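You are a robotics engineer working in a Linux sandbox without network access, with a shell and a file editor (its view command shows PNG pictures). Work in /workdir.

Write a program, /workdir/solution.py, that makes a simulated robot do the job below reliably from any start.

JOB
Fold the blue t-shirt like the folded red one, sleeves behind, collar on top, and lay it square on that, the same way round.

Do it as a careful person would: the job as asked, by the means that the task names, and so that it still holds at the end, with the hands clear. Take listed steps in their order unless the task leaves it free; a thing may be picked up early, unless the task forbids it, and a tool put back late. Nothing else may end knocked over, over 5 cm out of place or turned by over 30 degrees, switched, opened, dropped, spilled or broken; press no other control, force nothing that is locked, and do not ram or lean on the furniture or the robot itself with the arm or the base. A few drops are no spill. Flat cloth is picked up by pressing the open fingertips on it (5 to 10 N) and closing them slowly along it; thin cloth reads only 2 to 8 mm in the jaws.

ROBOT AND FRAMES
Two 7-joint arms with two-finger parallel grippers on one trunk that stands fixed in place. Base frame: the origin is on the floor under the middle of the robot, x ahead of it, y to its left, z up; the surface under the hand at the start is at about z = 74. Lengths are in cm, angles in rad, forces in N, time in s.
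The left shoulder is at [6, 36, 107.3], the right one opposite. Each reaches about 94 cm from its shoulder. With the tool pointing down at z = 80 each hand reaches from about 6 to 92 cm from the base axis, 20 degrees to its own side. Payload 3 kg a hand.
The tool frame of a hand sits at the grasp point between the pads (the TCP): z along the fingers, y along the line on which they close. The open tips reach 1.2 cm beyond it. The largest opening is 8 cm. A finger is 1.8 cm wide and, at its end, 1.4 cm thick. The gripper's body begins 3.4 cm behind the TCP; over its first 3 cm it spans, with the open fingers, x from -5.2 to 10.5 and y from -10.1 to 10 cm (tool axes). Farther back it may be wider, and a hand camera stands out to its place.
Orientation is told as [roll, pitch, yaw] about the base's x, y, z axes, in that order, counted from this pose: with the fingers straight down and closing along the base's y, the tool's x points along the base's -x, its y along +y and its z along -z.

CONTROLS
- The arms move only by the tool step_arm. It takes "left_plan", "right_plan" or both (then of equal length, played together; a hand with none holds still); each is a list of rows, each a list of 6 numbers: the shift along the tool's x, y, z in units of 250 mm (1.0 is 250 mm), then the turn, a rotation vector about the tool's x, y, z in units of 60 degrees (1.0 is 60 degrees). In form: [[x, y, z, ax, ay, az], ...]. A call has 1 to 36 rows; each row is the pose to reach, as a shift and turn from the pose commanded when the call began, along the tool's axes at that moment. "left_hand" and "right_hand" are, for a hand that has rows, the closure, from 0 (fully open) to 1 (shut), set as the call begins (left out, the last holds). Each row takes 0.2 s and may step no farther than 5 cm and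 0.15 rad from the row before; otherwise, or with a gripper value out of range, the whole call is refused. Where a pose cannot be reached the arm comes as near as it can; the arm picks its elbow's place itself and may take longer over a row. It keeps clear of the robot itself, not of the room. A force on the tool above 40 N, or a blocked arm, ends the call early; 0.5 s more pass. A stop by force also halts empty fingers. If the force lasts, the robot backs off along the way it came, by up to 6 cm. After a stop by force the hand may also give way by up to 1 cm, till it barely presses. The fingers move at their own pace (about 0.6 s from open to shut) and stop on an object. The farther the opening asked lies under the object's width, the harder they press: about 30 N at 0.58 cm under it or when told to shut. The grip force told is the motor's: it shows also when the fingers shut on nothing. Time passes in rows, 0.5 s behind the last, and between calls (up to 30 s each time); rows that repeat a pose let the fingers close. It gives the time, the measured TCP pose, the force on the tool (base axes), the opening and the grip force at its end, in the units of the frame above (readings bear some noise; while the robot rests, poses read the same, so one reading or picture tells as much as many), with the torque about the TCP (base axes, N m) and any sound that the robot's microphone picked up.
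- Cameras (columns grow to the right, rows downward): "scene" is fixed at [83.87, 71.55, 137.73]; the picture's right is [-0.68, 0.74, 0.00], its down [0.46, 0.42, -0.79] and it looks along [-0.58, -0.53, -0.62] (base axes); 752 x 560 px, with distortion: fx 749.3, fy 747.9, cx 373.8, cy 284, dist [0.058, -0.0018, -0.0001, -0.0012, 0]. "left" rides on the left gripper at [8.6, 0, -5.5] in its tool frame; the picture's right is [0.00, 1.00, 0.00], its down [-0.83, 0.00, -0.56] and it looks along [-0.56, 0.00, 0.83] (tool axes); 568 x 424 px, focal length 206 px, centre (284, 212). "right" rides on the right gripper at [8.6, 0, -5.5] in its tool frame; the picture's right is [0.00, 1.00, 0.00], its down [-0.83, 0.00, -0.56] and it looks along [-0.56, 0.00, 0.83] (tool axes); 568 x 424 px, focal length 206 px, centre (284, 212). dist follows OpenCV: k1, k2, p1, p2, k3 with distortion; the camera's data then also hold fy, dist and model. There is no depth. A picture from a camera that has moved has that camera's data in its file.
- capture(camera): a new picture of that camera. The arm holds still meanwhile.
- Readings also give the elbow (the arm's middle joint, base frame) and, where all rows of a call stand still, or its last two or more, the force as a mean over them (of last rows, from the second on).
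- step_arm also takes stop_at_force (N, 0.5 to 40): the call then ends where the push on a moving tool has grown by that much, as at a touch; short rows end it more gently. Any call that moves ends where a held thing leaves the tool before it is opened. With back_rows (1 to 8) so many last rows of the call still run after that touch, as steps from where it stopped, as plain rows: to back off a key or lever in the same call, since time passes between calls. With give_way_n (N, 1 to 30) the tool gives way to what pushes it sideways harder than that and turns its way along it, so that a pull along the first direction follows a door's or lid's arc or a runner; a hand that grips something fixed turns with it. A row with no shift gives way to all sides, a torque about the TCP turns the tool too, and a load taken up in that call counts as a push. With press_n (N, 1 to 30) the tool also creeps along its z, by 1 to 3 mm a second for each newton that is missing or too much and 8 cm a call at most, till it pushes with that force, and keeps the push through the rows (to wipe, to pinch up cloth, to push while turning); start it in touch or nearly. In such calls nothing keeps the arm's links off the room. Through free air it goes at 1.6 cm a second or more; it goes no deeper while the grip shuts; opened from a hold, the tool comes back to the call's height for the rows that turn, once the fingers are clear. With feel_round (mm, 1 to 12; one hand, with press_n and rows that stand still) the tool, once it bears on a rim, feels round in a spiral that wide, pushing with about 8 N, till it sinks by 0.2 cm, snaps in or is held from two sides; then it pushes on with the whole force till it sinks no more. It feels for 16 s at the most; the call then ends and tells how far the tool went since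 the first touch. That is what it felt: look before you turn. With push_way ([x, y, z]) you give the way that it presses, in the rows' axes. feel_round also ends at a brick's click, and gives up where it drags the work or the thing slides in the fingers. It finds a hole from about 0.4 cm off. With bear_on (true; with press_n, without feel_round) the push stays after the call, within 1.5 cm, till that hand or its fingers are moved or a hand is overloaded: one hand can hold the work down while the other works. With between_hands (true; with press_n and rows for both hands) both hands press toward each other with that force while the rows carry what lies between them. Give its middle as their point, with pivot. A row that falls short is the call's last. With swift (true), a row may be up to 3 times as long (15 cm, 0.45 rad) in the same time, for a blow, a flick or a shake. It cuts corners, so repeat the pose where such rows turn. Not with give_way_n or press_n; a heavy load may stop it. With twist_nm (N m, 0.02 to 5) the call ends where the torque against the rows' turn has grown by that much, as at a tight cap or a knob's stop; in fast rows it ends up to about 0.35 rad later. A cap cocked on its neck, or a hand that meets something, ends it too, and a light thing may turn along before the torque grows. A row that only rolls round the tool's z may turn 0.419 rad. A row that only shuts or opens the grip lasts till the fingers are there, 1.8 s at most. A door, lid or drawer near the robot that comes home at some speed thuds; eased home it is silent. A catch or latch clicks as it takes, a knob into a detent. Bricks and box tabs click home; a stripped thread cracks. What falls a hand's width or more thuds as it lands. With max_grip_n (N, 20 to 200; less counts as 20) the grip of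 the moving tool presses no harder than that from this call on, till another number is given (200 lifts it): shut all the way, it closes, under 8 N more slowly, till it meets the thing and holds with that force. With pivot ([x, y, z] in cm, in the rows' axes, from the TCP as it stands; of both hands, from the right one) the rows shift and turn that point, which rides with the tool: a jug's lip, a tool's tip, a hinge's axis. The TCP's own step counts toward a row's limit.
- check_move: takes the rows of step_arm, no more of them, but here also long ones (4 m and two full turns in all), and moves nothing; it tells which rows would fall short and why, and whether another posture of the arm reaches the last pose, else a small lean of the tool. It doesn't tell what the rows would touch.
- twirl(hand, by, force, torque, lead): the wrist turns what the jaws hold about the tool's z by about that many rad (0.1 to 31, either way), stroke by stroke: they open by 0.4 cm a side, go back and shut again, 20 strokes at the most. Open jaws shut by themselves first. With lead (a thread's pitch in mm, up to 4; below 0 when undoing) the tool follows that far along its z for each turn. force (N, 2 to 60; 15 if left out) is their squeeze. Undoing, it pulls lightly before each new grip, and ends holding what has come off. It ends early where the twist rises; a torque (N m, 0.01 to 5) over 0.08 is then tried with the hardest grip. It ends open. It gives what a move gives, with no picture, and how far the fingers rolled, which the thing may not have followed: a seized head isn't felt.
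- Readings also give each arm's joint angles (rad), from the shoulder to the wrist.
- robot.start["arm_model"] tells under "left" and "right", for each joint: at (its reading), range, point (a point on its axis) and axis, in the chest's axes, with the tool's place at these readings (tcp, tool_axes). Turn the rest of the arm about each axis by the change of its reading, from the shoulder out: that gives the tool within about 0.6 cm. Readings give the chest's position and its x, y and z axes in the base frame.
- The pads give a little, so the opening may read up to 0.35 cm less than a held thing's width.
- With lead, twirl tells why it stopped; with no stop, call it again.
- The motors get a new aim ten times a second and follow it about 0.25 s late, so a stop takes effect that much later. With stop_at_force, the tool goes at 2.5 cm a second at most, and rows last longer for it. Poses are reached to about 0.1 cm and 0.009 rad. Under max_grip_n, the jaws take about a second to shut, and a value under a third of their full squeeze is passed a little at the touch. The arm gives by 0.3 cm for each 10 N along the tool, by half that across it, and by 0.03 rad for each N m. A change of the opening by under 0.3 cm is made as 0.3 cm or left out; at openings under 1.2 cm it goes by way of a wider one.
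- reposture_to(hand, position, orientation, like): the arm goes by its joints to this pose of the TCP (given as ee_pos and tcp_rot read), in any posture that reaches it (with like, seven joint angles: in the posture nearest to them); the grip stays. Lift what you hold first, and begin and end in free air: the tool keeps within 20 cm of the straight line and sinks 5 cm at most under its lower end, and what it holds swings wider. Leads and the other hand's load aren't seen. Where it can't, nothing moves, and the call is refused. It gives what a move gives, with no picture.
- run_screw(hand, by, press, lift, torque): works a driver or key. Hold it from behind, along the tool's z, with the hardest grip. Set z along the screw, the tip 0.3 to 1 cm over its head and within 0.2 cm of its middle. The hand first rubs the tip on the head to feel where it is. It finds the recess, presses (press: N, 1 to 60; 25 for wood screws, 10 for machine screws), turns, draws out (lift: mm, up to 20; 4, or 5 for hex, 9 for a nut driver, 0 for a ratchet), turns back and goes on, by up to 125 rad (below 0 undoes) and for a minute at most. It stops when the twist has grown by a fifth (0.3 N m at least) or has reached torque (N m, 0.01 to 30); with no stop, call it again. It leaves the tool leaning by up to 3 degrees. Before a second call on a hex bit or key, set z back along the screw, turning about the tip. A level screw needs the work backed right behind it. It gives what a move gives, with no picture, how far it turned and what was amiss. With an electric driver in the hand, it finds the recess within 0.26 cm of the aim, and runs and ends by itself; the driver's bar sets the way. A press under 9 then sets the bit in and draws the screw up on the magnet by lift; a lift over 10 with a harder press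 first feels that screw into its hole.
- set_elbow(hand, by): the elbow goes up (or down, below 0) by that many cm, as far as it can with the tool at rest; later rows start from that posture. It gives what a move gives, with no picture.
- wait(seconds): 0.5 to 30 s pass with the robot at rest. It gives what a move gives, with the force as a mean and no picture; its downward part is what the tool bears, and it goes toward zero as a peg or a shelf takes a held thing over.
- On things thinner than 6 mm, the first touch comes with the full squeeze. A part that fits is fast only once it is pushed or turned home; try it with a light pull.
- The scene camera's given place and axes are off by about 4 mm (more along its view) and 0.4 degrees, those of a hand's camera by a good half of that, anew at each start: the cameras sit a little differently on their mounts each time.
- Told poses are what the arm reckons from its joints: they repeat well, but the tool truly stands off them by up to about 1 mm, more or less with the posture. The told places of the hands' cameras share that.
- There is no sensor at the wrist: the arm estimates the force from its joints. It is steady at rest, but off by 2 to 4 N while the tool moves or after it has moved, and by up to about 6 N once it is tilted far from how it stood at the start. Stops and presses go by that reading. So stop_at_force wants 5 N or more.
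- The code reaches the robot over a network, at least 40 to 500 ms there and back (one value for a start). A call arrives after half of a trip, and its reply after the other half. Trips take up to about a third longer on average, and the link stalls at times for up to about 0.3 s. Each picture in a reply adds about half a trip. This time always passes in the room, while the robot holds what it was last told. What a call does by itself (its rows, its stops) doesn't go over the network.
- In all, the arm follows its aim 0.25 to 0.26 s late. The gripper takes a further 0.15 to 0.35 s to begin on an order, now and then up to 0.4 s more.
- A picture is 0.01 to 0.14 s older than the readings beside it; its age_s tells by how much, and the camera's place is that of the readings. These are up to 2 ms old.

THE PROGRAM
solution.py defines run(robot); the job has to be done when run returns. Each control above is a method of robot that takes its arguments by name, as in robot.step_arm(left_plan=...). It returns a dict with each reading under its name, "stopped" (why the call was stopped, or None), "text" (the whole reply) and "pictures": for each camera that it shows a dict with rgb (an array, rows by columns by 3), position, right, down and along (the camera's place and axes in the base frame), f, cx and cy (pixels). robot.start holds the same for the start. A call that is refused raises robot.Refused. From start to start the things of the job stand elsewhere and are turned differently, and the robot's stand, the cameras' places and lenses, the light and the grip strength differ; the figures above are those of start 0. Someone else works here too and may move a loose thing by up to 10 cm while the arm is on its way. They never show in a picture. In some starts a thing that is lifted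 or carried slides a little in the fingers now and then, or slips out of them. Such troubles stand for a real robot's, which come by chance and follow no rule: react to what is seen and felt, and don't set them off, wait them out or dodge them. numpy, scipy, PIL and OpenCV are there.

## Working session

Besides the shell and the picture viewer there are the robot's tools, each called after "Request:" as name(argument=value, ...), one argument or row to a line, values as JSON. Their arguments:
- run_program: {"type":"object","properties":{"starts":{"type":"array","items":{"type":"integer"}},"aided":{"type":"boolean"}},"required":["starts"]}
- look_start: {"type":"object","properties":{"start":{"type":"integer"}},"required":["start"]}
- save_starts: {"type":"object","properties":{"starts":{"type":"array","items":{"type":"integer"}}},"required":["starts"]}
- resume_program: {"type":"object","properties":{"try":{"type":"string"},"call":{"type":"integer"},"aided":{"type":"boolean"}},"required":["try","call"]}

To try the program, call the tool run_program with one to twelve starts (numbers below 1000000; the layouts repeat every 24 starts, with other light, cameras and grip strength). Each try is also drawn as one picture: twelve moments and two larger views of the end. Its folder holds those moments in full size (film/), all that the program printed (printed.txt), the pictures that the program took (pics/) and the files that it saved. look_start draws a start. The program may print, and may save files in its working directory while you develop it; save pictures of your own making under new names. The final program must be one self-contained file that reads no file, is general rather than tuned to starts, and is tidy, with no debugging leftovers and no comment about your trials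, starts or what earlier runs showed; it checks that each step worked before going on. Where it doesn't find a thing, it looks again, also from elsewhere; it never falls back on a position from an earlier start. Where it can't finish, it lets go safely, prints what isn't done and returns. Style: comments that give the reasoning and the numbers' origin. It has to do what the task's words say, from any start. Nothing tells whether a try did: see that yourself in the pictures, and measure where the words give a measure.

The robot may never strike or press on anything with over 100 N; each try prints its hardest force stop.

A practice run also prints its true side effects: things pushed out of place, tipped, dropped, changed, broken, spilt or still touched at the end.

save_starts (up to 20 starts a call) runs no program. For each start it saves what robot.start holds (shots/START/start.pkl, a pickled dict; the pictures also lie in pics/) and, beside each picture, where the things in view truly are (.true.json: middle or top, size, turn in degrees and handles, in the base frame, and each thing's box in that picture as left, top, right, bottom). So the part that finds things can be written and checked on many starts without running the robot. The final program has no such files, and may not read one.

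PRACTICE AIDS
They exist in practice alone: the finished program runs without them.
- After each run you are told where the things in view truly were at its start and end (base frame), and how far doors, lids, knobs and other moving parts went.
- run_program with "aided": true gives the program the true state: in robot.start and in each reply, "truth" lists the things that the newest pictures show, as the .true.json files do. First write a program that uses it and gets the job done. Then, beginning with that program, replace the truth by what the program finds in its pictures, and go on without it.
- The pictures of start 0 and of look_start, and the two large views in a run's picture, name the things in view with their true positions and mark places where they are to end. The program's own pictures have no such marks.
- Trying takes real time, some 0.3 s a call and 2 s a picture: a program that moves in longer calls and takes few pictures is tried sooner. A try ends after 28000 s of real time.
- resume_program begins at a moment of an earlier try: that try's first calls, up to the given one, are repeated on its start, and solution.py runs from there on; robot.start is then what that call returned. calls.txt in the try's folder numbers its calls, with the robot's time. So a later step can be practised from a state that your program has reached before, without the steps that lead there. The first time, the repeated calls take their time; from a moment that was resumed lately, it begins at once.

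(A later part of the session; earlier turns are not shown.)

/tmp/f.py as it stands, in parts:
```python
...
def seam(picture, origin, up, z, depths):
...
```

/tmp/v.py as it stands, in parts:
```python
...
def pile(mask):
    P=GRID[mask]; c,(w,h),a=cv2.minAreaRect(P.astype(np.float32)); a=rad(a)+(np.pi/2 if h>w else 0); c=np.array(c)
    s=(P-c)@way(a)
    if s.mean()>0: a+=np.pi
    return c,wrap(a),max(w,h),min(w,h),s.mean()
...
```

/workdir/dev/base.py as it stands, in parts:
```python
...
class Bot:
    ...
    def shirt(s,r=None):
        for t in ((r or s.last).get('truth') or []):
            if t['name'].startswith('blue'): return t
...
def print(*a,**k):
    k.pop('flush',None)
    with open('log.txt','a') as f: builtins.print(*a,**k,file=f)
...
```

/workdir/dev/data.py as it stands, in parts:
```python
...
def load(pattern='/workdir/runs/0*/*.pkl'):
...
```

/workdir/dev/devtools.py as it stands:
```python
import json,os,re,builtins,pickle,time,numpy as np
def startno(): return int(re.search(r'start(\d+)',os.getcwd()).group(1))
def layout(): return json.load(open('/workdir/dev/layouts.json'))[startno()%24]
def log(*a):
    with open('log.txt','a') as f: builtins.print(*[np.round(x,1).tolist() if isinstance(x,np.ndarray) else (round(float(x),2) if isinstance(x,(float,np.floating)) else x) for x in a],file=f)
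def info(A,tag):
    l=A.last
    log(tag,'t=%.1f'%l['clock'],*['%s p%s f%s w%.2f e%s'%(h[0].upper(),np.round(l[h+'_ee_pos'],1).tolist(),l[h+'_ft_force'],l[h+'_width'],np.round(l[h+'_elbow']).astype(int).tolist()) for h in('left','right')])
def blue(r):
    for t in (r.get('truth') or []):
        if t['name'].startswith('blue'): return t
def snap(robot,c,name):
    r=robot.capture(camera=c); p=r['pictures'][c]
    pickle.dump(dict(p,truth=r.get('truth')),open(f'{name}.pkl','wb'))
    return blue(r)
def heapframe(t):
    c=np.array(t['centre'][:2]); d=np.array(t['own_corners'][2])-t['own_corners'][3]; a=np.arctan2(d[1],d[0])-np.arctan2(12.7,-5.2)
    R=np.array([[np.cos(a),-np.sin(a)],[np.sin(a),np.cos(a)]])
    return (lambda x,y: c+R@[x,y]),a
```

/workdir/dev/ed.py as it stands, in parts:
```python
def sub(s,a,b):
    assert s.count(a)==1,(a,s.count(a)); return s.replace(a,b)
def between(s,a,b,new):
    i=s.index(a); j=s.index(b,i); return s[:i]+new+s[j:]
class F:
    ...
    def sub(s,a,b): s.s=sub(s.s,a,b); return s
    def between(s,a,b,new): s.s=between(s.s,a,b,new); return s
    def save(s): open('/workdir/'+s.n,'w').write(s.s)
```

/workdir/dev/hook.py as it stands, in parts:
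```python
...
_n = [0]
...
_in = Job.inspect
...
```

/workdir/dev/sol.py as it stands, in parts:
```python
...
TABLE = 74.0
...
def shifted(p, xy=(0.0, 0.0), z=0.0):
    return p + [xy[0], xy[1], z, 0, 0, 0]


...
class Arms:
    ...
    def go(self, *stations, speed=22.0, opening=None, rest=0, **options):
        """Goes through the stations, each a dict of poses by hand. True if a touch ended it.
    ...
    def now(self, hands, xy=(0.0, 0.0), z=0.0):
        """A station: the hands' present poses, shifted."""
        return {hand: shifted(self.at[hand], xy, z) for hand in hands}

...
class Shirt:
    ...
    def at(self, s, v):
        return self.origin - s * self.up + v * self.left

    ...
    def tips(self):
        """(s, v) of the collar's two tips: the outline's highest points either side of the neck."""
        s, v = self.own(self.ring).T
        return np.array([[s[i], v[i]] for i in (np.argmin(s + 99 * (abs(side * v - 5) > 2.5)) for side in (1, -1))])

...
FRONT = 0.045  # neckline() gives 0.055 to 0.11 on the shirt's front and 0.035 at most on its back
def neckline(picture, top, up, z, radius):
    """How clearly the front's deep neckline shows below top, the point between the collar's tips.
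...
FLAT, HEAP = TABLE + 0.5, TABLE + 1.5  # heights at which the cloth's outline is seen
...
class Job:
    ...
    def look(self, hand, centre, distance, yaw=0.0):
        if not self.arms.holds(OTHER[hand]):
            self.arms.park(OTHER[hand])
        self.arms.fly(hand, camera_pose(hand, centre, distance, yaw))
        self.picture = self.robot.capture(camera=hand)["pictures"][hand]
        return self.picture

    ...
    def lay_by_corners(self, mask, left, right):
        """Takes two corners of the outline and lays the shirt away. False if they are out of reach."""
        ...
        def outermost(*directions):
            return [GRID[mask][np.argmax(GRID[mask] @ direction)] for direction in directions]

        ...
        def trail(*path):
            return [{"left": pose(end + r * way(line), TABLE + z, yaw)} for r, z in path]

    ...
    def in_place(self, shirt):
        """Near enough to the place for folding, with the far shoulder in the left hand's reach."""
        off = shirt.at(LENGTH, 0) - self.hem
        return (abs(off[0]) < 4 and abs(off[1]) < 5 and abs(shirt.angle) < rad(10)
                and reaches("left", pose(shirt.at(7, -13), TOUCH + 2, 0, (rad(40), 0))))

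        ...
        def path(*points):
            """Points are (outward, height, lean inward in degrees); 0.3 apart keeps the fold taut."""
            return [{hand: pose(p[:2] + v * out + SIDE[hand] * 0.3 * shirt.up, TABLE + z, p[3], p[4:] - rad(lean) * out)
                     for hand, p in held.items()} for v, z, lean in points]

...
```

```bash
cd /workdir && sed -n '421,$p' src/3_job.py
```

```text
    def over_pile(self, along, height, stretch):
        """The hands' poses by the pile's middle and top; stretch 1 is the lean that reaches farthest."""
        pile = self.pile
        poses = side_by_side(pile.middle + along * pile.up, pile.up, SPAN + 0.3, pile.top + height)
        forward, aside = stretch * (rad(14) * turned(outward("left", poses["left"]), -pile.angle) + (rad(35), 0))
        poses["left"][4:] += forward * pile.up + aside * pile.left
        # The right hand mirrors the lean aside, or the cloth hangs askew. Leaning as far forward would
        # straighten its wrist, which then has to spin; instead its tips are set level with the others.
        poses["right"][4:] += 0.25 * forward * pile.up - aside * pile.left
        lead = 1.2 * (axes(poses["left"])[:, 2] - axes(poses["right"])[:, 2])
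        poses["right"] = shifted(poses["right"], (lead[:2] @ pile.up) * pile.up, lead[2])
        return poses

    def flick(self):
        """Throws the hanging ends to the pile's far end, which the left hand cannot reach.

        They land 1.5 beyond the hands and 0.8 of the run-up further. The run-up lasts about half
        the cloth's period (0.75 s), and the drop comes as the swing is widest. All stays short of
        full stretch, where the arm is too slow to keep time.
        """
        over, half = self.over_pile, self.pile.length / 2
        far = next((u for u in np.arange(9, -9, -0.25) if reaches("left", over(u, 20, 1)["left"], 1.3)), None)
        if far is None:
            raise Setback("the pile is out of the left hand's reach")
        vigour = min((half + 1.5 - far) / 0.8, 20) / 20
        self.arms.go(over(far - 20 * vigour, 26, 1 - 0.9 * vigour), speed=16, rest=5)
        self.check_hold(HANDS)
        self.arms.go(over(far - 8 * vigour, 26 - vigour, 1 - 0.45 * vigour), over(far, 26, 1),
                     over(far, 19 - 7 * vigour, 1), over(far - 5 + 3 * vigour, 13 - 6 * vigour, 0.8), speed=74)

    def lay_on_pile(self):
        """Brings the hanging ends down at the pile's far end and draws the fold back to the near one.

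        Cloth can be drawn over the pile but not pushed, so the ends have to land a little too far out.
        """
        arms, over, half = self.arms, self.over_pile, self.pile.length / 2
        if reaches("left", over(half, 22, 1)["left"]):
            arms.go(over(half, 26, 0.7), speed=16, rest=4)
            self.check_hold(HANDS)
            arms.go(*[over(half - back, z, 0.7) for back, z in ((0, 21), (2, 18), (6, 15), (11, 11.5), (16, 7))], speed=12)
        else:
            self.flick()
        # The fold comes to lie 2.4 behind the TCP.
        arms.go(over(3.5 - half, 4.2, 0.5), over(2.4 - half, 3, 0.5), speed=8)
        self.check_hold(HANDS)
        arms.go(*[{hand: shifted(arms.at[hand], SIDE[hand] * apart * self.pile.left - back * self.pile.up, z) for hand in HANDS}
                  for back, apart, z in ((0, 0, 0), (0, 0, 0), (1.5, 0, 0), (3, 0, 0.5), (4, 1, 3), (4, 3, 7), (4, 9, 11))],
                opening=5)

    def stack(self, strip):
        """Pinches the strip one pile's length below the collar, with both hands from their own sides."""
        self.find_pile(self.pile.middle)
        arms, middle, z = self.arms, strip.at(self.pile.length, 0), TOUCH + 0.3
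        for hand in sorted(HANDS, key=lambda hand: norm(arms.at[hand][:2] - middle)):
            arms.fly(hand, side_by_side(middle, strip.up, SPAN + 9, z + 12)[hand])
        arms.go(side_by_side(middle, strip.up, SPAN, z + 7), opening=6.5)
        self.pinch(side_by_side(middle, strip.up, SPAN, z), 6.5, press=9)
        arms.go(side_by_side(middle, strip.up, SPAN + 0.3, Pile.top + 26), speed=14)
        self.check_hold(HANDS)
        self.lay_on_pile()
        self.near = self.pile.middle

    def pat(self):
        """Presses the air out of the folded shirt, with the open fingertips and 10 N, every 4 or so."""
        arms, pile = self.arms, self.pile

        def over(along, aside, height):
            return {"right": pose(pile.middle + along * pile.up + aside * pile.left, pile.top + height, pile.angle)}

        arms.fly("right", over(-8.5, 0, 14)["right"])
        for along in (-8.5, -4.5, -0.5, 3.5):
            for aside in (-2.2, 2.2):
                arms.go(over(along, aside, 7.5), over(along, aside, 4.2), opening=7.5, speed=12)
                arms.go(arms.now(["right"]), rest=7, press_n=10)
                arms.go(over(along, aside, 7.5), speed=12)

    def inspect(self):
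        """What is amiss with the shirt on the pile, by the job's measures less 0.2 for the camera's error."""
        pile, z = self.pile, Pile.top + 1.0
        picture = self.look("right", pile.middle, 34)
        blue = blue_mask(picture, z)
        if area(blue) < 60:
            return ["it is not on the pile"]
        u, v = turned(GRID[blue] - pile.middle, -pile.angle).T
        over = np.array([[u.max(), -u.min()], [v.max(), -v.min()]]) - [[pile.length / 2], [pile.width / 2]]
        checks = {"it does not line up with the pile": abs(over).max() < 2.3 and area(red_mask(picture, z)) < 70,
                  "its size differs from the pile's": abs(over.sum(1)).max() < 2.3,
                  "it is not square": area(blue) > 0.8 * np.ptp(u) * np.ptp(v),
                  "a part sticks out": distance_to(opened(blue, 2.0))[blue].max() < 1.5,
                  "its collar does not show in the middle":
                      neckline(picture, pile.middle + u.max() * pile.up, pile.up, z + 0.2, 5.3) > FRONT}
        return [fault for fault, passed in checks.items() if not passed]


def run(robot):
    job = Job(robot)
    for _ in range(12):
        try:
            if job.near is None:
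                job.survey()
            job.stack(job.fold(job.spread()))
            faults = job.inspect()
            if not faults:
                job.pat()
                faults = job.inspect()
            if not faults:
                break
            print("The shirt has to be done again:", "; ".join(faults))
        except Setback as setback:
            faults = [str(setback)]
            print("Setback:", setback)
            job.lays += 2  # the same lay is not tried over and over
            job.set_down()
    job.clear_hands()
    print("Not done: " + "; ".join(faults) if faults else "Done: the blue shirt lies folded on the red one.")
```

```bash
cd /workdir && cat mk.sh dev/hook.py dev/ed.py dev/brief.py; cat dev/x14.py; ls dev runs | tr '\n' ' '
```

```text
#!/bin/bash
# mk.sh final | mk.sh [extra.py]
cd /workdir
if [ "$1" = final ]; then cat src/1_arms.py src/2_eyes.py src/3_job.py > solution.py
else cat src/1_arms.py src/2_eyes.py src/3_job.py dev/hook.py $1 > solution.py; fi
python3 -c "import ast;ast.parse(open('solution.py').read())"; cat src/1_arms.py src/2_eyes.py src/3_job.py > dev/sol.py

# ---- dev hook
import sys, pickle, traceback
sys.path.insert(0, '/workdir/dev')
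from devtools import log, blue, startno
_n = [0]
def _state(A):
    l = A.last
    return ' '.join('%s%s y%d l%s w%.2f' % (h[0].upper(), np.round(l[h+'_ee_pos'], 1).tolist(), np.degrees(A.at[h][3]), np.round(np.degrees(A.at[h][4:])).astype(int).tolist(), l[h+'_width']) for h in HANDS)
LIMIT = 560
def _look(self, hand, centre, distance, yaw=0.0):
    if self.arms.last['clock'] > LIMIT: raise RuntimeError('time limit')
    if not self.arms.holds(OTHER[hand]): self.arms.park(OTHER[hand])
    self.arms.fly(hand, camera_pose(hand, centre, distance, yaw))
    r = self.robot.capture(camera=hand); p = r['pictures'][hand]; _n[0] += 1
    pickle.dump(dict(p, truth=r.get('truth'), centre=list(centre)), open('p%d.pkl' % _n[0], 'wb'))
    t = blue(r)
    log('p%d' % _n[0], hand, 't', self.arms.last['clock'], *([] if not t else ['top', t['top_z'], 'own', np.array(t['own_corners']), 'neck', np.array(t['neck'])]))
    self.picture = p
    return p
Job.look = _look
def _wrap(name, after=None):
    f = getattr(Job, name)
    def g(self, *a, **k):
        if not after: log(name)
        r = f(self, *a, **k)
        if after: log('  ', name, *after(self, r))
        return r
    setattr(Job, name, g)
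for _m in [m for m in vars(Job) if m.startswith('lay_by') or m in ('trail_line', 'fold', 'stack', 'set_down', 'fetch', 'lay_on_pile')]: _wrap(_m)
_wrap('pinch', lambda s, r: [_state(s.arms)])
_wrap('trailed_tip', lambda s, r: [r, 'dist', norm(r - s.arms.at['left'][:2])])
_wrap('hang', lambda s, r: [r])
_wrap('survey', lambda s, r: [s.edge, s.wall, s.pile.middle, np.degrees(s.pile.angle), s.pile.length, s.pile.width, 'hem', s.hem])
def describe(s):
    log('   fit', s.origin, np.degrees(s.angle), 'area', area(s.mask), 'stray', s.stray, 'hem/col/sides/sh', np.array([s.shows('hem'), s.shows('collar')] + [s.shows(p, k) for p in ('side', 'shoulder') for k in (1, -1)]))
_find = Shirt.find.__func__
def _f(cls, mask):
    s = _find(cls, mask); describe(s); return s
Shirt.find = classmethod(_f)
_init = Setback.__init__
def _si(self, why):
    _init(self, why); log('SETBACK', why[:200], [f.name for f in traceback.extract_stack()[-7:-1] if f.name not in ('g', '_g', '_check', '_repose')])
Setback.__init__ = _si
_rp = Arms.repose
def _repose(self, hand, p):
    r = _rp(self, hand, p)
    if not r: log('   REFUSED', hand, p[:3], np.degrees(p[3:]), _state(self))
    return r
Arms.repose = _repose
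_ch = Job.check_hold
def _check(self, hands):
    if not all(self.arms.holds(h) for h in hands): log('   LOST', _state(self.arms))
    _ch(self, hands)
Job.check_hold = _check
_go = Arms.go
def _g(self, *a, **k):
    try: return _go(self, *a, **k)
    except Setback: log('   at', _state(self), 'elbow', self.last['left_elbow'], 'F', self.last['left_ft_force'], self.last['right_ft_force']); raise
Arms.go = _g
_fh = find_hem
def find_hem(*a):
    r = _fh(*a)
    if r: log('   hem', *r)
    return r
def edges(s):
    log('   L', s.edge(1, 4, 41)[::4], 'R', s.edge(-1, 4, 41)[::4], 'origin', s.origin, np.degrees(s.angle), 'end', s.own(s.ring)[:, 0].max())
_nl = neckline
def neckline(*a):
    r = _nl(*a); log('   neckline %.3f' % r); return r
_fu = Job.fold_under
def _fold_under(self, shirt, side, line):
    r = _fu(self, shirt, side, line); log('   folded', side, line); edges(r); return r
Job.fold_under = _fold_under
_cs = Shirt.centre_strip
def _centre(self):
    _cs(self); edges(self); log('   tips', self.tips())
Shirt.centre_strip = _centre
_in = Job.inspect
def _inspect(self):
    r = _in(self); p = pickle.load(open('p%d.pkl' % _n[0], 'rb')); pickle.dump(p, open('end.pkl', 'wb')); pile = self.pile
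    m = blue_mask(p, Pile.top + .6)
    if m.any():
        P = turned(GRID[m] - pile.middle, -pile.angle); w = lambda a: np.ptp(P[abs(P[:, 0] - a) < 1, 1]) if (abs(P[:, 0] - a) < 1).any() else 0
        log('RESULT', r, 'u', P[:, 0].min(), P[:, 0].max(), 'v', P[:, 1].min(), P[:, 1].max(), 'w', np.array([w(-8), w(0), w(6)]), 'fill', area(m) / np.ptp(P, axis=0).prod(), 'red', area(red_mask(p, 78.2)))
    t = blue(p); red = [x for x in p.get('truth') or [] if 'red' in x['name']]
    if t and red:
        f = lambda q: turned(np.atleast_2d(q)[:, :2] - red[0]['centre'][:2], -rad(red[0]['yaw'] + 90))
        log('  truth corners', f(t['corners']), 'own', f(t['own_corners']), 'neck', f(t['neck']), 'top', t['top_z'])
    return r
Job.inspect = _inspect
def guarded(f):
    def run(robot):
        try: f(robot)
        except Exception: log('CRASH', traceback.format_exc()[-700:])
    return run
run = guarded(run)
def side_view(job, name, u=-22, v=-14):
    eye = np.array([*(job.pile.middle + u * job.pile.up + v * job.pile.left), 92]); d = np.array([*job.pile.middle, 78]) - eye
    yaw = heading(d); lean = np.arctan2(norm(d[:2]), -d[2]) - rad(20)
    p = pose((0, 0), 0, yaw, lean * way(yaw)); p[:3] = eye - axes(p) @ CAMERA
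    job.arms.fly('right', p); cv2.imwrite(name + '.png', job.robot.capture(camera='right')['pictures']['right']['rgb'][..., ::-1])
def result(job):
    pic = job.look('right', job.pile.middle, 32); m = blue_mask(pic, 79.5); P = turned(GRID[m] - job.pile.middle, -job.pile.angle)
    log('  RESULT u', P[:, 0].min(), P[:, 0].max(), 'v', P[:, 1].min(), P[:, 1].max(), 'area', area(m))
    t = blue(job.robot.capture(camera='right'))
    if t:
        f = lambda q: np.c_[turned(np.atleast_2d(q)[:, :2] - job.pile.middle, -job.pile.angle), np.atleast_2d(q)[:, 2]]
        log('  truth corners', f(t['corners']), 'own', f(t['own_corners']), 'neck', f(t['neck']), 'top', t['top_z'])
def resume_strip(robot):
    job = Job(robot); job.survey()
    mask = job.find_shirt(job.hem + (20, 0), 42); P = GRID[mask]
    u = np.linalg.eigh(np.cov(P.T))[1][:, 1]; u *= np.sign(u[0]); c = P.mean(0)
    shirt = Shirt(mask, c + u * ((P - c) @ u).max(), heading(u)); shirt.place(c + u * ((P - c) @ u).max(), heading(u)); shirt.centre_strip()
    return job, shirt
def scene(job, name):
    cv2.imwrite(name + '.png', job.robot.capture(camera='scene')['pictures']['scene']['rgb'][..., ::-1])
def sub(s,a,b):
    assert s.count(a)==1,(a,s.count(a)); return s.replace(a,b)
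def between(s,a,b,new):
    i=s.index(a); j=s.index(b,i); return s[:i]+new+s[j:]
class F:
    def __init__(s,n): s.n={1:'src/1_arms.py',2:'src/2_eyes.py',3:'src/3_job.py',4:'dev/hook.py'}[n]; s.s=open('/workdir/'+s.n).read()
    def sub(s,a,b): s.s=sub(s.s,a,b); return s
    def between(s,a,b,new): s.s=between(s.s,a,b,new); return s
    def save(s): open('/workdir/'+s.n,'w').write(s.s)
import sys,glob,re
for d in sorted(glob.glob('/workdir/runs/%s_*'%sys.argv[1]),key=lambda d:int(re.search(r'start(\d+)',d).group(1))):
    try: L=open(d+'/log.txt').read().splitlines()
    except Exception: print(d[14:],'no log'); continue
    out=[]; res=[]; last=''
    for l in L:
        m=re.match(r'(p\d+) \w+ t ([\d.]+)',l)
        if m: last=m.group(1); t=m.group(2)
        elif l.startswith('lay_by'): out.append(last+':'+l[7:].strip())
        elif l in('fold','stack','fetch'): out.append(last+':'+l.upper())
        elif 'neckline' in l: out.append('n'+l.split()[1][1:])
        elif l.startswith('SETBACK'): out.append('!['+l[8:].split(" ['")[0][:110]+' @'+l.split("'")[-4]+'/'+l.split("'")[-2]+']')
        elif l.startswith('RESULT') or 'truth corners' in l: res.append(l)
        elif l.startswith('CRASH'): out.append('CRASH '+L[-2][:100]+L[-1][:60])
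    print(d[14:],'t',t,' '.join(out)); [print('     ',r) for r in res]
def run(robot):
    s = robot.start
    show = lambda r: print(r['clock'], r['stopped'], r['left_ee_pos'], r['left_tcp_rot'], r['left_ft_force'], r['left_width'], r['left_joint angles'], r['text'][:0])
    show(s)
    r = robot.step_arm(left_plan=[[0] * 6] * 8, press_n=6); show(r); print([l for l in r['text'].splitlines() if 'press' in l or 'push' in l])
    r = robot.wait(seconds=0.5); show(r)
    for c in (0.6, 0.75, 0.85, 1.0):
        r = robot.step_arm(left_plan=[[0] * 6], left_hand=c); show(r)
dev: __pycache__ arms.py base.py brief.py chain.py data.py devtools.py ed.py exp.py exp10.py exp11.py exp2.py exp3.py exp4.py exp5.py exp6.py exp7.py exp8.py exp9.py eyes.py fake.py hem.py hook.py ik.py layouts.json mont.py opt.py seq.py sheet.py side.py sol.py sw.py tfit.py vis.py wsheet.py x1.py x10.py x11.py x12.py x12b.py x13.py x14.py x15.py x16.py x17.py x2.py x3.py x4.py x5.py x6.py x7.py x8.py x9.py  runs: 002_start1 004_start0 005_start1 005_start14 005_start3 005_start9 006_start1 006_start10 006_start13 006_start14 006_start16 006_start17 006_start19 006_start20 006_start21 006_start3 006_start6 006_start9 007_start1 007_start10 007_start13 007_start14 007_start16 007_start17 007_start19 007_start20 007_start3 007_start4 007_start6 007_start9 008_start0 008_start1 008_start13 008_start15 008_start16 008_start18 008_start2 008_start23 008_start3 008_start6 008_start8 008_start9 009_start1 009_start10 009_start11 009_start12 009_start2 009_start3 009_start4 009_start5 009_start6 009_start7 009_start8 009_start9 010_start1 010_start10 010_start11 010_start16 010_start2 010_start3 010_start4 010_start5 010_start6 010_start7 010_start8 010_start9 011_start5 012_start6 013_start5 014_start5 015_start5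 016_start5 017_start0 017_start1 017_start10 017_start11 017_start12 017_start13 017_start2 017_start21 017_start23 017_start3 017_start5 017_start8 018_start1 018_start5 019_start5 020_start5 021_start5 022_start5 023_start5 024_start5 025_start5 026_start5 027_start5 028_start0 028_start10 028_start12 028_start13 028_start18 028_start19 028_start2 028_start21 028_start23 028_start3 028_start7 028_start8 029_start2 029_start5 030_start5 031_start5 032_start5 033_start5 034_start5 035_start5 036_start5 037_start5 038_start5 039_start5 040_start5 041_start0 041_start11 041_start12 041_start14 041_start18 041_start19 041_start2 041_start20 041_start21 041_start23 041_start7 041_start8 042_start0 043_start19 044_start19 045_start19 046_start0 046_start7 046_start8 047_start0 048_start0 048_start1 048_start12 048_start14 048_start18 048_start2 048_start21 048_start23 048_start3 048_start5 048_start7 048_start9 049_start12 049_start18 049_start21 049_start3 049_start5 050_start0 050_start1 050_start11 050_start12 050_start18 050_start2 050_start21 050_start23 050_start24 050_start3 050_start42 050_start7 051_start1 051_start12 051_start18 051_start3 052_start1 052_start12 052_start18 052_start3 053_start25 053_start27 053_start29 053_start31 053_start33 053_start35 053_start36 053_start44 053_start45 053_start47 053_start66 053_start90 054_start36 055_start114 055_start28 055_start30 055_start32 055_start34 055_start37 055_start39 055_start40 055_start41 055_start43 055_start46 055_start68 056_start138 056_start48 056_start49 056_start50 056_start51 056_start53 056_start55 056_start56 056_start57 056_start62 056_start65 056_start71 057_start52 057_start54 057_start58 057_start59 057_start60 057_start61 057_start63 057_start69 057_start71 057_start72 057_start80 057_start95 058_start69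 
```

```bash
cd /workdir && cp -r src /tmp/src_v5 && grep -h " pinch " runs/05[567]*/log.txt | python3 -c "
import sys,re
zs=[]
for l in sys.stdin:
    for m in re.finditer(r'[LR]\[([-\d.]+), ([-\d.]+), ([-\d.]+)\] y(-?\d+) l\[(-?\d+), (-?\d+)\] w([\d.]+)',l):
        z=float(m.group(3))
        if z<80: zs.append((z,round((int(m.group(5))**2+int(m.group(6))**2)**.5),float(m.group(7))))
zs.sort(); print(len(zs)); print(zs[:40])
import numpy as np; print(np.percentile([z[0] for z in zs],[5,25,50,75,95]))
"; grep -B3 -A3 "SETBACK" runs/057_start69/log.txt | cut -c1-260; cat runs/058_start69/printed.txt | cut -c1-200 | head -20
```

```text
493
[(75.3, 0, 0.34), (75.4, 0, 0.22), (75.4, 0, 0.23), (75.4, 0, 0.23), (75.4, 0, 0.25), (75.4, 0, 0.26), (75.4, 0, 0.26), (75.4, 0, 0.26), (75.4, 0, 0.26), (75.4, 0, 0.27), (75.4, 0, 0.28), (75.4, 0, 0.28), (75.4, 0, 0.28), (75.4, 0, 0.29), (75.4, 0, 0.29), (75.4, 0, 0.29), (75.4, 0, 0.3), (75.4, 0, 0.3), (75.4, 0, 0.3), (75.4, 0, 0.3), (75.4, 0, 0.32), (75.4, 0, 0.32), (75.4, 0, 0.32), (75.4, 0, 0.32), (75.4, 0, 0.32), (75.4, 0, 0.33), (75.4, 0, 0.33), (75.4, 0, 0.34), (75.4, 0, 0.34), (75.4, 0, 0.34), (75.4, 0, 0.34), (75.4, 0, 0.34), (75.4, 0, 0.34), (75.4, 0, 0.34), (75.4, 0, 0.35), (75.4, 0, 0.35), (75.4, 0, 0.35), (75.4, 0, 0.36), (75.4, 0, 0.36), (75.4, 0, 0.37)]
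[75.4 75.5 75.7 75.8 76. ]
   fit [72.9, -9.2] -15.93 area 299.94 stray 0.88 hem/col/sides/sh [0.0, 0.1, 0.0, 0.0, 0.8, 0.0]
p4 left t 22.1 top 81.1 own [[60.4, 1.3, 74.2], [62.8, 7.0, 74.2], [59.1, 9.3, 75.0], [65.8, -2.7, 74.1]] neck [70.8, 5.7, 75.5]
lay_by_ends
SETBACK stopped in row 1 (left hand): the force on the tool passed its limit at 40 N (the readings are from after the stop); the commanded pose is now the measured one ['lay_by_ends', 'pinch', 'go']
   at L[65.4, -6.2, 75.2] y-115 l[0, 0] w0.32 R[42.0, -36.0, 106.0] y0 l[0, 0] w7.99 elbow [31.6, 18.4, 117.31] F [-0.5, -0.2, 0.9] [0.1, 0.8, -0.2]
set_down
p5 left t 45.7 top 81.1 own [[60.4, 1.3, 74.2], [62.8, 7.0, 74.2], [59.1, 9.3, 75.0], [66.0, -2.9, 74.1]] neck [70.8, 5.7, 75.6]
--
   pinch L[71.6, 9.1, 76.3] y-53 l[0, 0] w0.14 R[42.0, -36.0, 106.0] y0 l[0, 0] w5.00
trail_line
   LOST L[49.1, 14.9, 86.6] y4 l[0, 0] w0.00 R[42.0, -36.0, 106.0] y0 l[0, 0] w5.00
SETBACK the left hand has no cloth in it ['run', 'spread', 'lay_by_ends', 'check_hold']
set_down
p7 left t 85.1 top 80.6 own [[60.4, 1.3, 74.2], [62.7, 7.0, 74.2], [59.0, 9.3, 75.0], [66.4, -2.8, 74.1]] neck [71.3, 6.4, 75.2]
   fit [66.0, 20.2] 43.01 area 308.75 stray 2.06 hem/col/sides/sh [0.0, 0.0, 0.0, 0.0, 0.0, 0.9]
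27.6 None [65.37, -6.22, 76.73] [0.003, -0.003, -2.011] [0.1, -0.4, -0.5] 4.39 [0.593, 0.972, 0.031, 1.374, -0.033, 0.794, -1.377] 
30.0 None [65.4, -6.24, 75.21] [0.0, -0.002, -2.011] [-0.3, 0.9, 4.2] 4.43 [0.593, 1.005, 0.033, 1.353, -0.037, 0.784, -1.375] 
[]
31.3 None [65.4, -6.24, 75.21] [0.0, -0.002, -2.011] [-0.3, 1.0, 4.2] 4.43 [0.593, 1.005, 0.033, 1.353, -0.037, 0.784, -1.375] 
32.9 None [65.42, -6.27, 75.21] [0.0, -0.002, -2.011] [1.6, -1.3, 4.5] 3.1 [0.593, 1.007, 0.031, 1.349, -0.037, 0.785, -1.375] 
34.1 stopped in row 1 (left hand): the force on the tool passed its limit at 40 N (the readings are from after the stop); the commanded pose is now the measured one [65.42, -6.26, 75.21] [-0.004, 0.00
35.9 None [65.4, -6.28, 75.22] [-0.002, 0.002, -2.009] [1.1, -0.5, -0.1] 1.08 [0.595, 1.009, 0.031, 1.346, -0.038, 0.791, -1.372] 
41.7 None [65.41, -6.28, 75.22] [-0.002, 0.002, -2.009] [1.0, -0.6, 0.1] 0.4 [0.595, 1.009, 0.031, 1.346, -0.038, 0.791, -1.372] 
```

```bash
cd /workdir && cat > /tmp/e.py <<'EOF'
import sys; sys.path.insert(0,'/workdir/dev')
from ed import F
f=F(3)
f.sub('''        """Presses the open tips on the cloth with 6 N and closes them along it.
''','''        """Presses the open tips on the cloth (press, in N) and closes them along it.
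''')
f.sub('''        arms.go(*[{hand: shifted(arms.at[hand], share * slides[hand]) for hand in poses} for share in (0.3, 0.8, 1)],
                opening=0, rest=2)
''','''        # Tips that came down beside the cloth, on the bare table, are eased off it or they jam as they close.
        low = {hand: shifted(p, z=max(TABLE + 1.35 - p[2], 0)) for hand, p in arms.now(poses).items()}
        arms.go(*[{hand: shifted(p, share * slides[hand]) for hand, p in low.items()} for share in (0.3, 0.8, 1)],
                opening=0, rest=2)
''')
f.sub('''        arms.go(*trail((-37, 11)), speed=20)
''','''        arms.go(*trail((max(-37, (self.edge - 2 - end[0]) / max(np.cos(line), 0.1)), 11)), speed=20)
''')
f.sub('''        if after_hem and self.lay_by_corners(mask, *outermost((0.7, 1), (0.7, -1))):
            return True
''','''        if after_hem:
            return self.lay_by_corners(mask, *outermost((0.7, 1), (0.7, -1)))
''')
f.between('''    def face_up(self, shirt):''','''    def in_place(''','''    def collar_shows(self, hand, top, up, z, radius):
        """Looks from close by, 21 above the cloth, so that even a soft lens shows the neckline's seam."""
        return neckline(self.look(hand, top - 4 * up, z + 21 - TABLE), top, up, z, radius) > FRONT

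    def face_up(self, shirt):
        top = shirt.at(*shirt.tips().mean(0))
        return self.collar_shows("left" if top[1] > -8 else "right", top, shirt.up, FLAT + 0.3, 5.9)

''')
f.sub('''                      neckline(picture, pile.middle + u.max() * pile.up, pile.up, z + 0.2, 5.3) > FRONT}''','''                      self.collar_shows("right", pile.middle + u.max() * pile.up, pile.up, z + 0.2, 5.3)}''')
f.save()
f=F(4)
f.sub('''r = _in(self); p = pickle.load(open('p%d.pkl' % _n[0], 'rb'));''','''k = _n[0] + 1; r = _in(self); p = pickle.load(open('p%d.pkl' % k, 'rb'));''')
f.sub('LIMIT = 560','LIMIT = 900')
f.save()
EOF
python3 /tmp/e.py && ./mk.sh && grep -h "lay_by_hem" -A8 runs/05[567]*/log.txt | grep -c lay_by_corners; python3 dev/brief.py 057 | grep -v "^   " | cut -c1-700
```

```text
8
057_start52 t 507.2 p4:ends p8:ends p11:hem n.105 p13:FOLD ![the first side did not fold under cleanly @run/fold] p15:corners p16:corners p18:ends p21:hem n.075 p23:FOLD p25:STACK n.100 n.111
057_start54 t 394.1 p4:ends p7:corners p8:corners p8:hem p9:corners p10:hem n.128 p12:FOLD p14:STACK n.070 n.092
057_start58 t 251.3 p4:ends p7:hem n.072 p9:FOLD p11:STACK n.099 n.098
057_start59 t 292.5 p4:ends p7:corners p8:hem n.082 p10:FOLD p12:STACK n.123 n.109
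057_start60 t 461.3 p4:ends ![the shirt hangs by its middle @spread/lay_by_ends] p7:ends ![the left hand has no cloth in it @pinch/check_hold] p9:ends p12:corners p13:corners p14:corners p15:hem n.087 p17:FOLD p19:STACK n.082 n.093
057_start61 t 242.6 p4:ends p7:hem n.091 p9:FOLD p11:STACK n.088 n.088
057_start63 t 349.3 p4:ends p7:corners p8:corners p8:hem p9:corners p10:hem n.106 p12:FOLD p14:STACK n.091 n.100
057_start69 t 460.0 p4:ends ![stopped in row 1 (left hand): the force on the tool passed its limit at 40 N (the readings are from after the  @pinch/go] p6:ends ![the left hand has no cloth in it @lay_by_ends/check_hold] p8:ends p11:corners p12:corners p13:corners p14:hem n.117 p16:FOLD p18:STACK n.084 n.100
057_start71 t 559.3 p4:ends p7:hem n.065 p9:FOLD p11:STACK n.032 p14:FETCH p17:ends p20:corners p21:corners p22:hem p23:corners p23:hem p24:corners p24:hem p25:corners p25:hem CRASH RuntimeError: time limit
057_start72 t 257.7 p4:ends p7:hem n.089 p9:FOLD p11:STACK n.097 n.104
057_start80 t 333.1 p4:ends ![the shirt hangs by its middle @spread/lay_by_ends] p7:ends p10:corners p11:hem n.068 p13:FOLD p15:STACK n.102 n.116
057_start95 t 346.8 p4:ends ![the shirt hangs by its middle @spread/lay_by_ends] p7:ends p10:corners p11:hem n.074 p13:FOLD p15:STACK n.062 n.095
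```

Request:
run_program(
  starts=[71,56,69,96,97,98,99,100,101,102,103,104],
  aided=true,
)

```text
start 71: the program ran to its end; ended at 532 s after 213 calls; force stops 0; side effects: none; picture: runs/059_start71/film.png
truly, at the start (base frame, cm): blue t-shirt middle [72.4, 11.4, 76.8], its own corners (two of the hem, then the upper outer ends) [[67.6, 9.7, 74.2], [71.1, 14.7, 74.2], [67.9, 17.7, 75.0], [72.0, 4.6, 74.1]], the middle of its top edge [78.6, 11.7, 75.5], 20% lying open; folded red t-shirt middle [78.7, -26.4, 77.1], turned -87.0 degrees; folded cream t-shirt middle [79.8, -25.8, 75.0], turned -89.0 degrees
truly, at the end (base frame, cm): blue t-shirt middle [77.5, -26.4, 79.5], its own corners (two of the hem, then the upper outer ends) [[87.0, -17.8, 78.7], [84.2, -31.8, 79.0], [81.8, -27.9, 79.0], [80.6, -26.4, 79.1]], the middle of its top edge [89.4, -26.4, 78.3], 29% lying open
Setback: an arm fell short
The right hand was held up on its way out: an arm fell short
The right hand was held up on its way out: an arm fell short
Setback: an arm fell short
The right hand was held up on its way out: an arm fell short
The right hand was held up on its way out: an arm fell short
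Done: the blue shirt lies folded on the red one.

start 56: the program ran to its end; ended at 291 s after 128 calls; force stops 0; side effects: none; picture: runs/059_start56/film.png
truly, at the start (base frame, cm): blue t-shirt middle [68.9, 18.2, 76.8], its own corners (two of the hem, then the upper outer ends) [[65.6, 14.3, 74.2], [66.2, 20.4, 74.2], [62.0, 21.5, 75.0], [72.0, 12.1, 74.1]], the middle of its top edge [74.2, 21.6, 75.5], 20% lying open; folded red t-shirt middle [63.1, -24.1, 77.1], turned -75.0 degrees; folded cream t-shirt middle [64.1, -22.9, 75.0], turned -77.0 degrees
truly, at the end (base frame, cm): blue t-shirt middle [62.0, -23.9, 79.4], its own corners (two of the hem, then the upper outer ends) [[67.7, -20.1, 78.9], [70.4, -24.6, 78.7], [65.4, -20.3, 78.8], [68.0, -25.8, 80.6]], the middle of its top edge [73.5, -21.6, 78.3], 29% lying open; folded red t-shirt middle [63.1, -24.2, 77.1], turned -75.0 degrees; folded cream t-shirt middle [64.1, -22.9, 75.0], turned -77.0 degrees; small power bank middle [53.8, -63.0, 75.1], turned -85.0 degrees
Done: the blue shirt lies folded on the red one.

start 69: the program ran to its end; ended at 605 s after 255 calls; force stops 1, the hardest at 40 N; side effects: none; picture: runs/059_start69/film.png
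truly, at the start (base frame, cm): blue t-shirt middle [64.7, 4.1, 76.8], its own corners (two of the hem, then the upper outer ends) [[60.4, 1.3, 74.2], [62.8, 7.0, 74.2], [59.1, 9.3, 75.0], [65.8, -2.7, 74.1]], the middle of its top edge [70.8, 5.7, 75.5], 20% lying open; folded red t-shirt middle [69.5, -20.1, 77.1], turned -110.0 degrees; folded cream t-shirt middle [70.4, -19.9, 75.0], turned -112.0 degrees
truly, at the end (base frame, cm): blue t-shirt middle [69.1, -19.9, 79.4], its own corners (two of the hem, then the upper outer ends) [[78.6, -19.1, 78.4], [73.7, -24.2, 78.3], [76.9, -21.1, 78.3], [73.9, -24.7, 79.4]], the middle of its top edge [81.0, -22.4, 78.4], 30% lying open; folded red t-shirt middle [69.5, -20.1, 77.1], turned -110.0 degrees; folded cream t-shirt middle [70.4, -19.9, 75.0], turned -112.0 degrees
Setback: stopped in row 3 (left hand): the force on the tool passed its limit at 40 N (the readings are from after the stop); the commanded pose is now the measured one
Setback: an arm fell short
The right hand was held up on its way out: an arm fell short
The right hand was held up on its way out: an arm fell short
Done: the blue shirt lies folded on the red one.

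start 96: the program ran to its end; ended at 280 s after 129 calls; force stops 0; side effects: none; picture: runs/059_start96/film.png
truly, at the start (base frame, cm): blue t-shirt middle [57.7, 33.6, 76.8], its own corners (two of the hem, then the upper outer ends) [[53.1, 31.4, 74.2], [56.1, 36.7, 74.2], [52.7, 39.4, 75.0], [57.9, 26.7, 74.1]], the middle of its top edge [63.9, 34.5, 75.5], 20% lying open; folded red t-shirt middle [63.0, -2.3, 77.1], turned -63.0 degrees; folded cream t-shirt middle [63.7, -1.9, 75.0], turned -65.0 degrees
truly, at the end (base frame, cm): blue t-shirt middle [61.3, -4.7, 79.4], its own corners (two of the hem, then the upper outer ends) [[68.1, 1.0, 79.2], [68.6, -2.6, 78.8], [66.0, -2.5, 79.6], [68.2, -5.0, 80.0]], the middle of its top edge [71.7, -0.9, 78.6], 28% lying open; small power bank middle [38.8, -48.0, 75.1], turned -85.0 degrees; ink cartridge box middle [52.8, -47.0, 76.4], turned -6.0 degrees; travel mouse middle [46.8, -58.5, 75.6], turned -98.0 degrees; webcam box middle [59.8, -57.5, 76.5], turned -84.0 degrees
Done: the blue shirt lies folded on the red one.

start 97: the program ran to its end; ended at 348 s after 156 calls; force stops 0; side effects: none; picture: runs/059_start97/film.png
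truly, at the start (base frame, cm): blue t-shirt middle [60.5, 14.6, 76.8], its own corners (two of the hem, then the upper outer ends) [[57.2, 10.6, 74.2], [57.8, 16.7, 74.2], [53.6, 17.8, 75.0], [63.6, 8.4, 74.1]], the middle of its top edge [65.8, 17.9, 75.5], 20% lying open; folded red t-shirt middle [63.3, -27.7, 77.1], turned -103.0 degrees; folded cream t-shirt middle [64.3, -27.8, 75.0], turned -105.0 degrees
truly, at the end (base frame, cm): blue t-shirt middle [62.4, -28.0, 79.3], its own corners (two of the hem, then the upper outer ends) [[72.4, -24.9, 78.3], [68.8, -34.5, 78.6], [69.0, -26.6, 79.1], [68.6, -30.0, 79.3]], the middle of its top edge [73.6, -30.9, 78.3], 31% lying open; folded red t-shirt middle [63.3, -27.7, 77.1], turned -103.0 degrees; folded cream t-shirt middle [64.3, -27.8, 75.0], turned -105.0 degrees; ink cartridge box middle [52.8, -67.0, 76.4], turned -6.0 degrees; small power bank middle [38.8, -68.0, 75.1], turned -85.0 degrees
Done: the blue shirt lies folded on the red one.

start 98: the program ran to its end; ended at 268 s after 128 calls; force stops 0; side effects: none; picture: runs/059_start98/film.png
truly, at the start (base frame, cm): blue t-shirt middle [61.5, 13.4, 76.8], its own corners (two of the hem, then the upper outer ends) [[56.7, 11.5, 74.2], [60.1, 16.7, 74.2], [56.8, 19.5, 75.0], [61.3, 6.6, 74.1]], the middle of its top edge [67.7, 14.0, 75.5], 20% lying open; folded red t-shirt middle [65.1, -17.5, 77.1], turned -119.0 degrees; folded cream t-shirt middle [66.0, -17.2, 75.0], turned -122.0 degrees
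truly, at the end (base frame, cm): blue t-shirt middle [64.6, -17.3, 79.3], its own corners (two of the hem, then the upper outer ends) [[74.7, -16.6, 79.1], [69.6, -22.7, 78.6], [69.9, -16.4, 79.3], [69.0, -21.6, 80.1]], the middle of its top edge [74.1, -23.9, 78.3], 30% lying open; folded red t-shirt middle [65.1, -17.5, 77.1], turned -119.0 degrees; folded cream t-shirt middle [66.0, -17.2, 75.0], turned -122.0 degrees; ink cartridge box middle [52.8, -67.0, 76.4], turned -6.0 degrees; small power bank middle [38.8, -68.0, 75.1], turned -85.0 degrees
Done: the blue shirt lies folded on the red one.

start 99: the program ran to its end; ended at 281 s after 128 calls; force stops 0; side effects: none; picture: runs/059_start99/film.png
truly, at the start (base frame, cm): blue t-shirt middle [63.0, 0.8, 76.8], its own corners (two of the hem, then the upper outer ends) [[60.0, -3.5, 74.2], [60.0, 2.7, 74.2], [55.8, 3.4, 75.0], [66.5, -5.1, 74.1]], the middle of its top edge [67.9, 4.5, 75.5], 21% lying open; folded red t-shirt middle [58.6, -35.3, 77.1], turned -109.0 degrees; folded cream t-shirt middle [59.5, -35.1, 75.0], turned -112.0 degrees
truly, at the end (base frame, cm): blue t-shirt middle [58.2, -35.7, 79.2], its own corners (two of the hem, then the upper outer ends) [[67.9, -32.6, 79.0], [63.2, -40.5, 79.0], [65.1, -37.6, 78.7], [62.9, -40.1, 79.9]], the middle of its top edge [69.3, -40.7, 78.1], 30% lying open; folded red t-shirt middle [58.6, -35.3, 77.1], turned -109.0 degrees; folded cream t-shirt middle [59.5, -35.1, 75.0], turned -112.0 degrees
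Done: the blue shirt lies folded on the red one.

start 100: the program ran to its end; ended at 271 s after 128 calls; force stops 0; side effects: none; picture: runs/059_start100/film.png
truly, at the start (base frame, cm): blue t-shirt middle [68.9, -3.3, 76.8], its own corners (two of the hem, then the upper outer ends) [[64.5, -6.0, 74.2], [67.0, -0.4, 74.2], [63.4, 2.0, 75.0], [69.8, -10.1, 74.1]], the middle of its top edge [75.0, -1.9, 75.5], 21% lying open; folded red t-shirt middle [60.8, -30.1, 77.1], turned -68.0 degrees; folded cream t-shirt middle [61.6, -29.3, 75.0], turned -71.0 degrees
truly, at the end (base frame, cm): blue t-shirt middle [59.9, -29.9, 79.3], its own corners (two of the hem, then the upper outer ends) [[66.7, -23.6, 79.4], [66.6, -28.9, 79.4], [66.0, -25.4, 79.5], [66.7, -31.1, 80.3]], the middle of its top edge [70.6, -25.2, 78.3], 29% lying open; folded red t-shirt middle [60.8, -30.1, 77.1], turned -68.0 degrees; folded cream t-shirt middle [61.6, -29.3, 75.0], turned -71.0 degrees
Done: the blue shirt lies folded on the red one.

start 101: the program ran to its end; ended at 381 s after 156 calls; force stops 0; side effects: none; picture: runs/059_start101/film.png
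truly, at the start (base frame, cm): blue t-shirt middle [69.5, 9.6, 76.8], its own corners (two of the hem, then the upper outer ends) [[65.8, 6.0, 74.2], [67.0, 12.0, 74.2], [62.9, 13.5, 75.0], [72.0, 3.2, 74.1]], the middle of its top edge [75.0, 12.5, 75.5], 20% lying open; folded red t-shirt middle [73.7, -31.2, 77.1], turned -88.0 degrees; folded cream t-shirt middle [74.8, -30.7, 75.0], turned -90.0 degrees
truly, at the end (base frame, cm): blue t-shirt middle [73.4, -31.6, 79.4], its own corners (two of the hem, then the upper outer ends) [[81.9, -27.2, 78.6], [79.0, -32.9, 78.6], [80.5, -29.1, 78.8], [79.1, -34.1, 79.3]], the middle of its top edge [85.7, -31.7, 77.3], 29% lying open; folded red t-shirt middle [73.7, -31.2, 77.1], turned -88.0 degrees
Done: the blue shirt lies folded on the red one.

start 102: the program ran to its end; ended at 279 s after 128 calls; force stops 0; side effects: none; picture: runs/059_start102/film.png
truly, at the start (base frame, cm): blue t-shirt middle [60.2, 5.6, 76.8], its own corners (two of the hem, then the upper outer ends) [[56.9, 1.7, 74.2], [57.5, 7.8, 74.2], [53.3, 8.9, 75.0], [63.2, -0.6, 74.1]], the middle of its top edge [65.5, 8.9, 75.5], 20% lying open; folded red t-shirt middle [59.9, -25.6, 77.1], turned -91.0 degrees; folded cream t-shirt middle [60.9, -25.4, 75.0], turned -94.0 degrees
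truly, at the end (base frame, cm): blue t-shirt middle [59.3, -26.0, 79.4], its own corners (two of the hem, then the upper outer ends) [[67.4, -19.5, 78.5], [65.9, -27.6, 79.7], [65.1, -24.1, 79.1], [64.8, -28.3, 80.5]], the middle of its top edge [71.0, -27.4, 78.3], 29% lying open; folded red t-shirt middle [59.9, -25.6, 77.1], turned -91.0 degrees; folded cream t-shirt middle [60.9, -25.4, 75.0], turned -94.0 degrees
Done: the blue shirt lies folded on the red one.

start 103: the program ran to its end; ended at 258 s after 128 calls; force stops 0; side effects: none; picture: runs/059_start103/film.png
truly, at the start (base frame, cm): blue t-shirt middle [66.7, -0.3, 76.8], its own corners (two of the hem, then the upper outer ends) [[62.9, -3.8, 74.2], [64.2, 2.2, 74.2], [60.2, 3.7, 75.0], [69.0, -6.8, 74.1]], the middle of its top edge [72.3, 2.4, 75.5], 20% lying open; folded red t-shirt middle [65.9, -38.1, 77.1], turned -88.0 degrees; folded cream t-shirt middle [66.9, -37.6, 75.0], turned -91.0 degrees
truly, at the end (base frame, cm): blue t-shirt middle [65.2, -38.2, 79.5], its own corners (two of the hem, then the upper outer ends) [[75.0, -32.4, 79.6], [73.2, -39.2, 78.8], [69.8, -36.0, 79.7], [69.2, -42.0, 80.5]], the middle of its top edge [76.9, -37.8, 78.7], 28% lying open; folded red t-shirt middle [65.9, -38.1, 77.1], turned -88.0 degrees; folded cream t-shirt middle [66.9, -37.6, 75.0], turned -91.0 degrees
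Done: the blue shirt lies folded on the red one.

start 104: the program ran to its end; ended at 286 s after 130 calls; force stops 0; side effects: none; picture: runs/059_start104/film.png
truly, at the start (base frame, cm): blue t-shirt middle [68.9, 18.2, 76.8], its own corners (two of the hem, then the upper outer ends) [[65.6, 14.3, 74.2], [66.2, 20.4, 74.2], [62.0, 21.5, 75.0], [72.0, 12.1, 74.1]], the middle of its top edge [74.2, 21.6, 75.5], 20% lying open; folded red t-shirt middle [63.1, -24.1, 77.1], turned -75.0 degrees; folded cream t-shirt middle [64.1, -22.9, 75.0], turned -77.0 degrees
truly, at the end (base frame, cm): blue t-shirt middle [62.6, -24.4, 79.3], its own corners (two of the hem, then the upper outer ends) [[69.1, -17.9, 79.7], [71.7, -24.6, 78.8], [67.2, -21.0, 78.7], [68.3, -22.3, 80.3]], the middle of its top edge [73.8, -22.9, 78.3], 29% lying open; folded red t-shirt middle [63.1, -24.1, 77.1], turned -75.0 degrees; folded cream t-shirt middle [64.1, -22.9, 75.0], turned -77.0 degrees; small power bank middle [53.8, -63.0, 75.1], turned -85.0 degrees
Done: the blue shirt lies folded on the red one.
```

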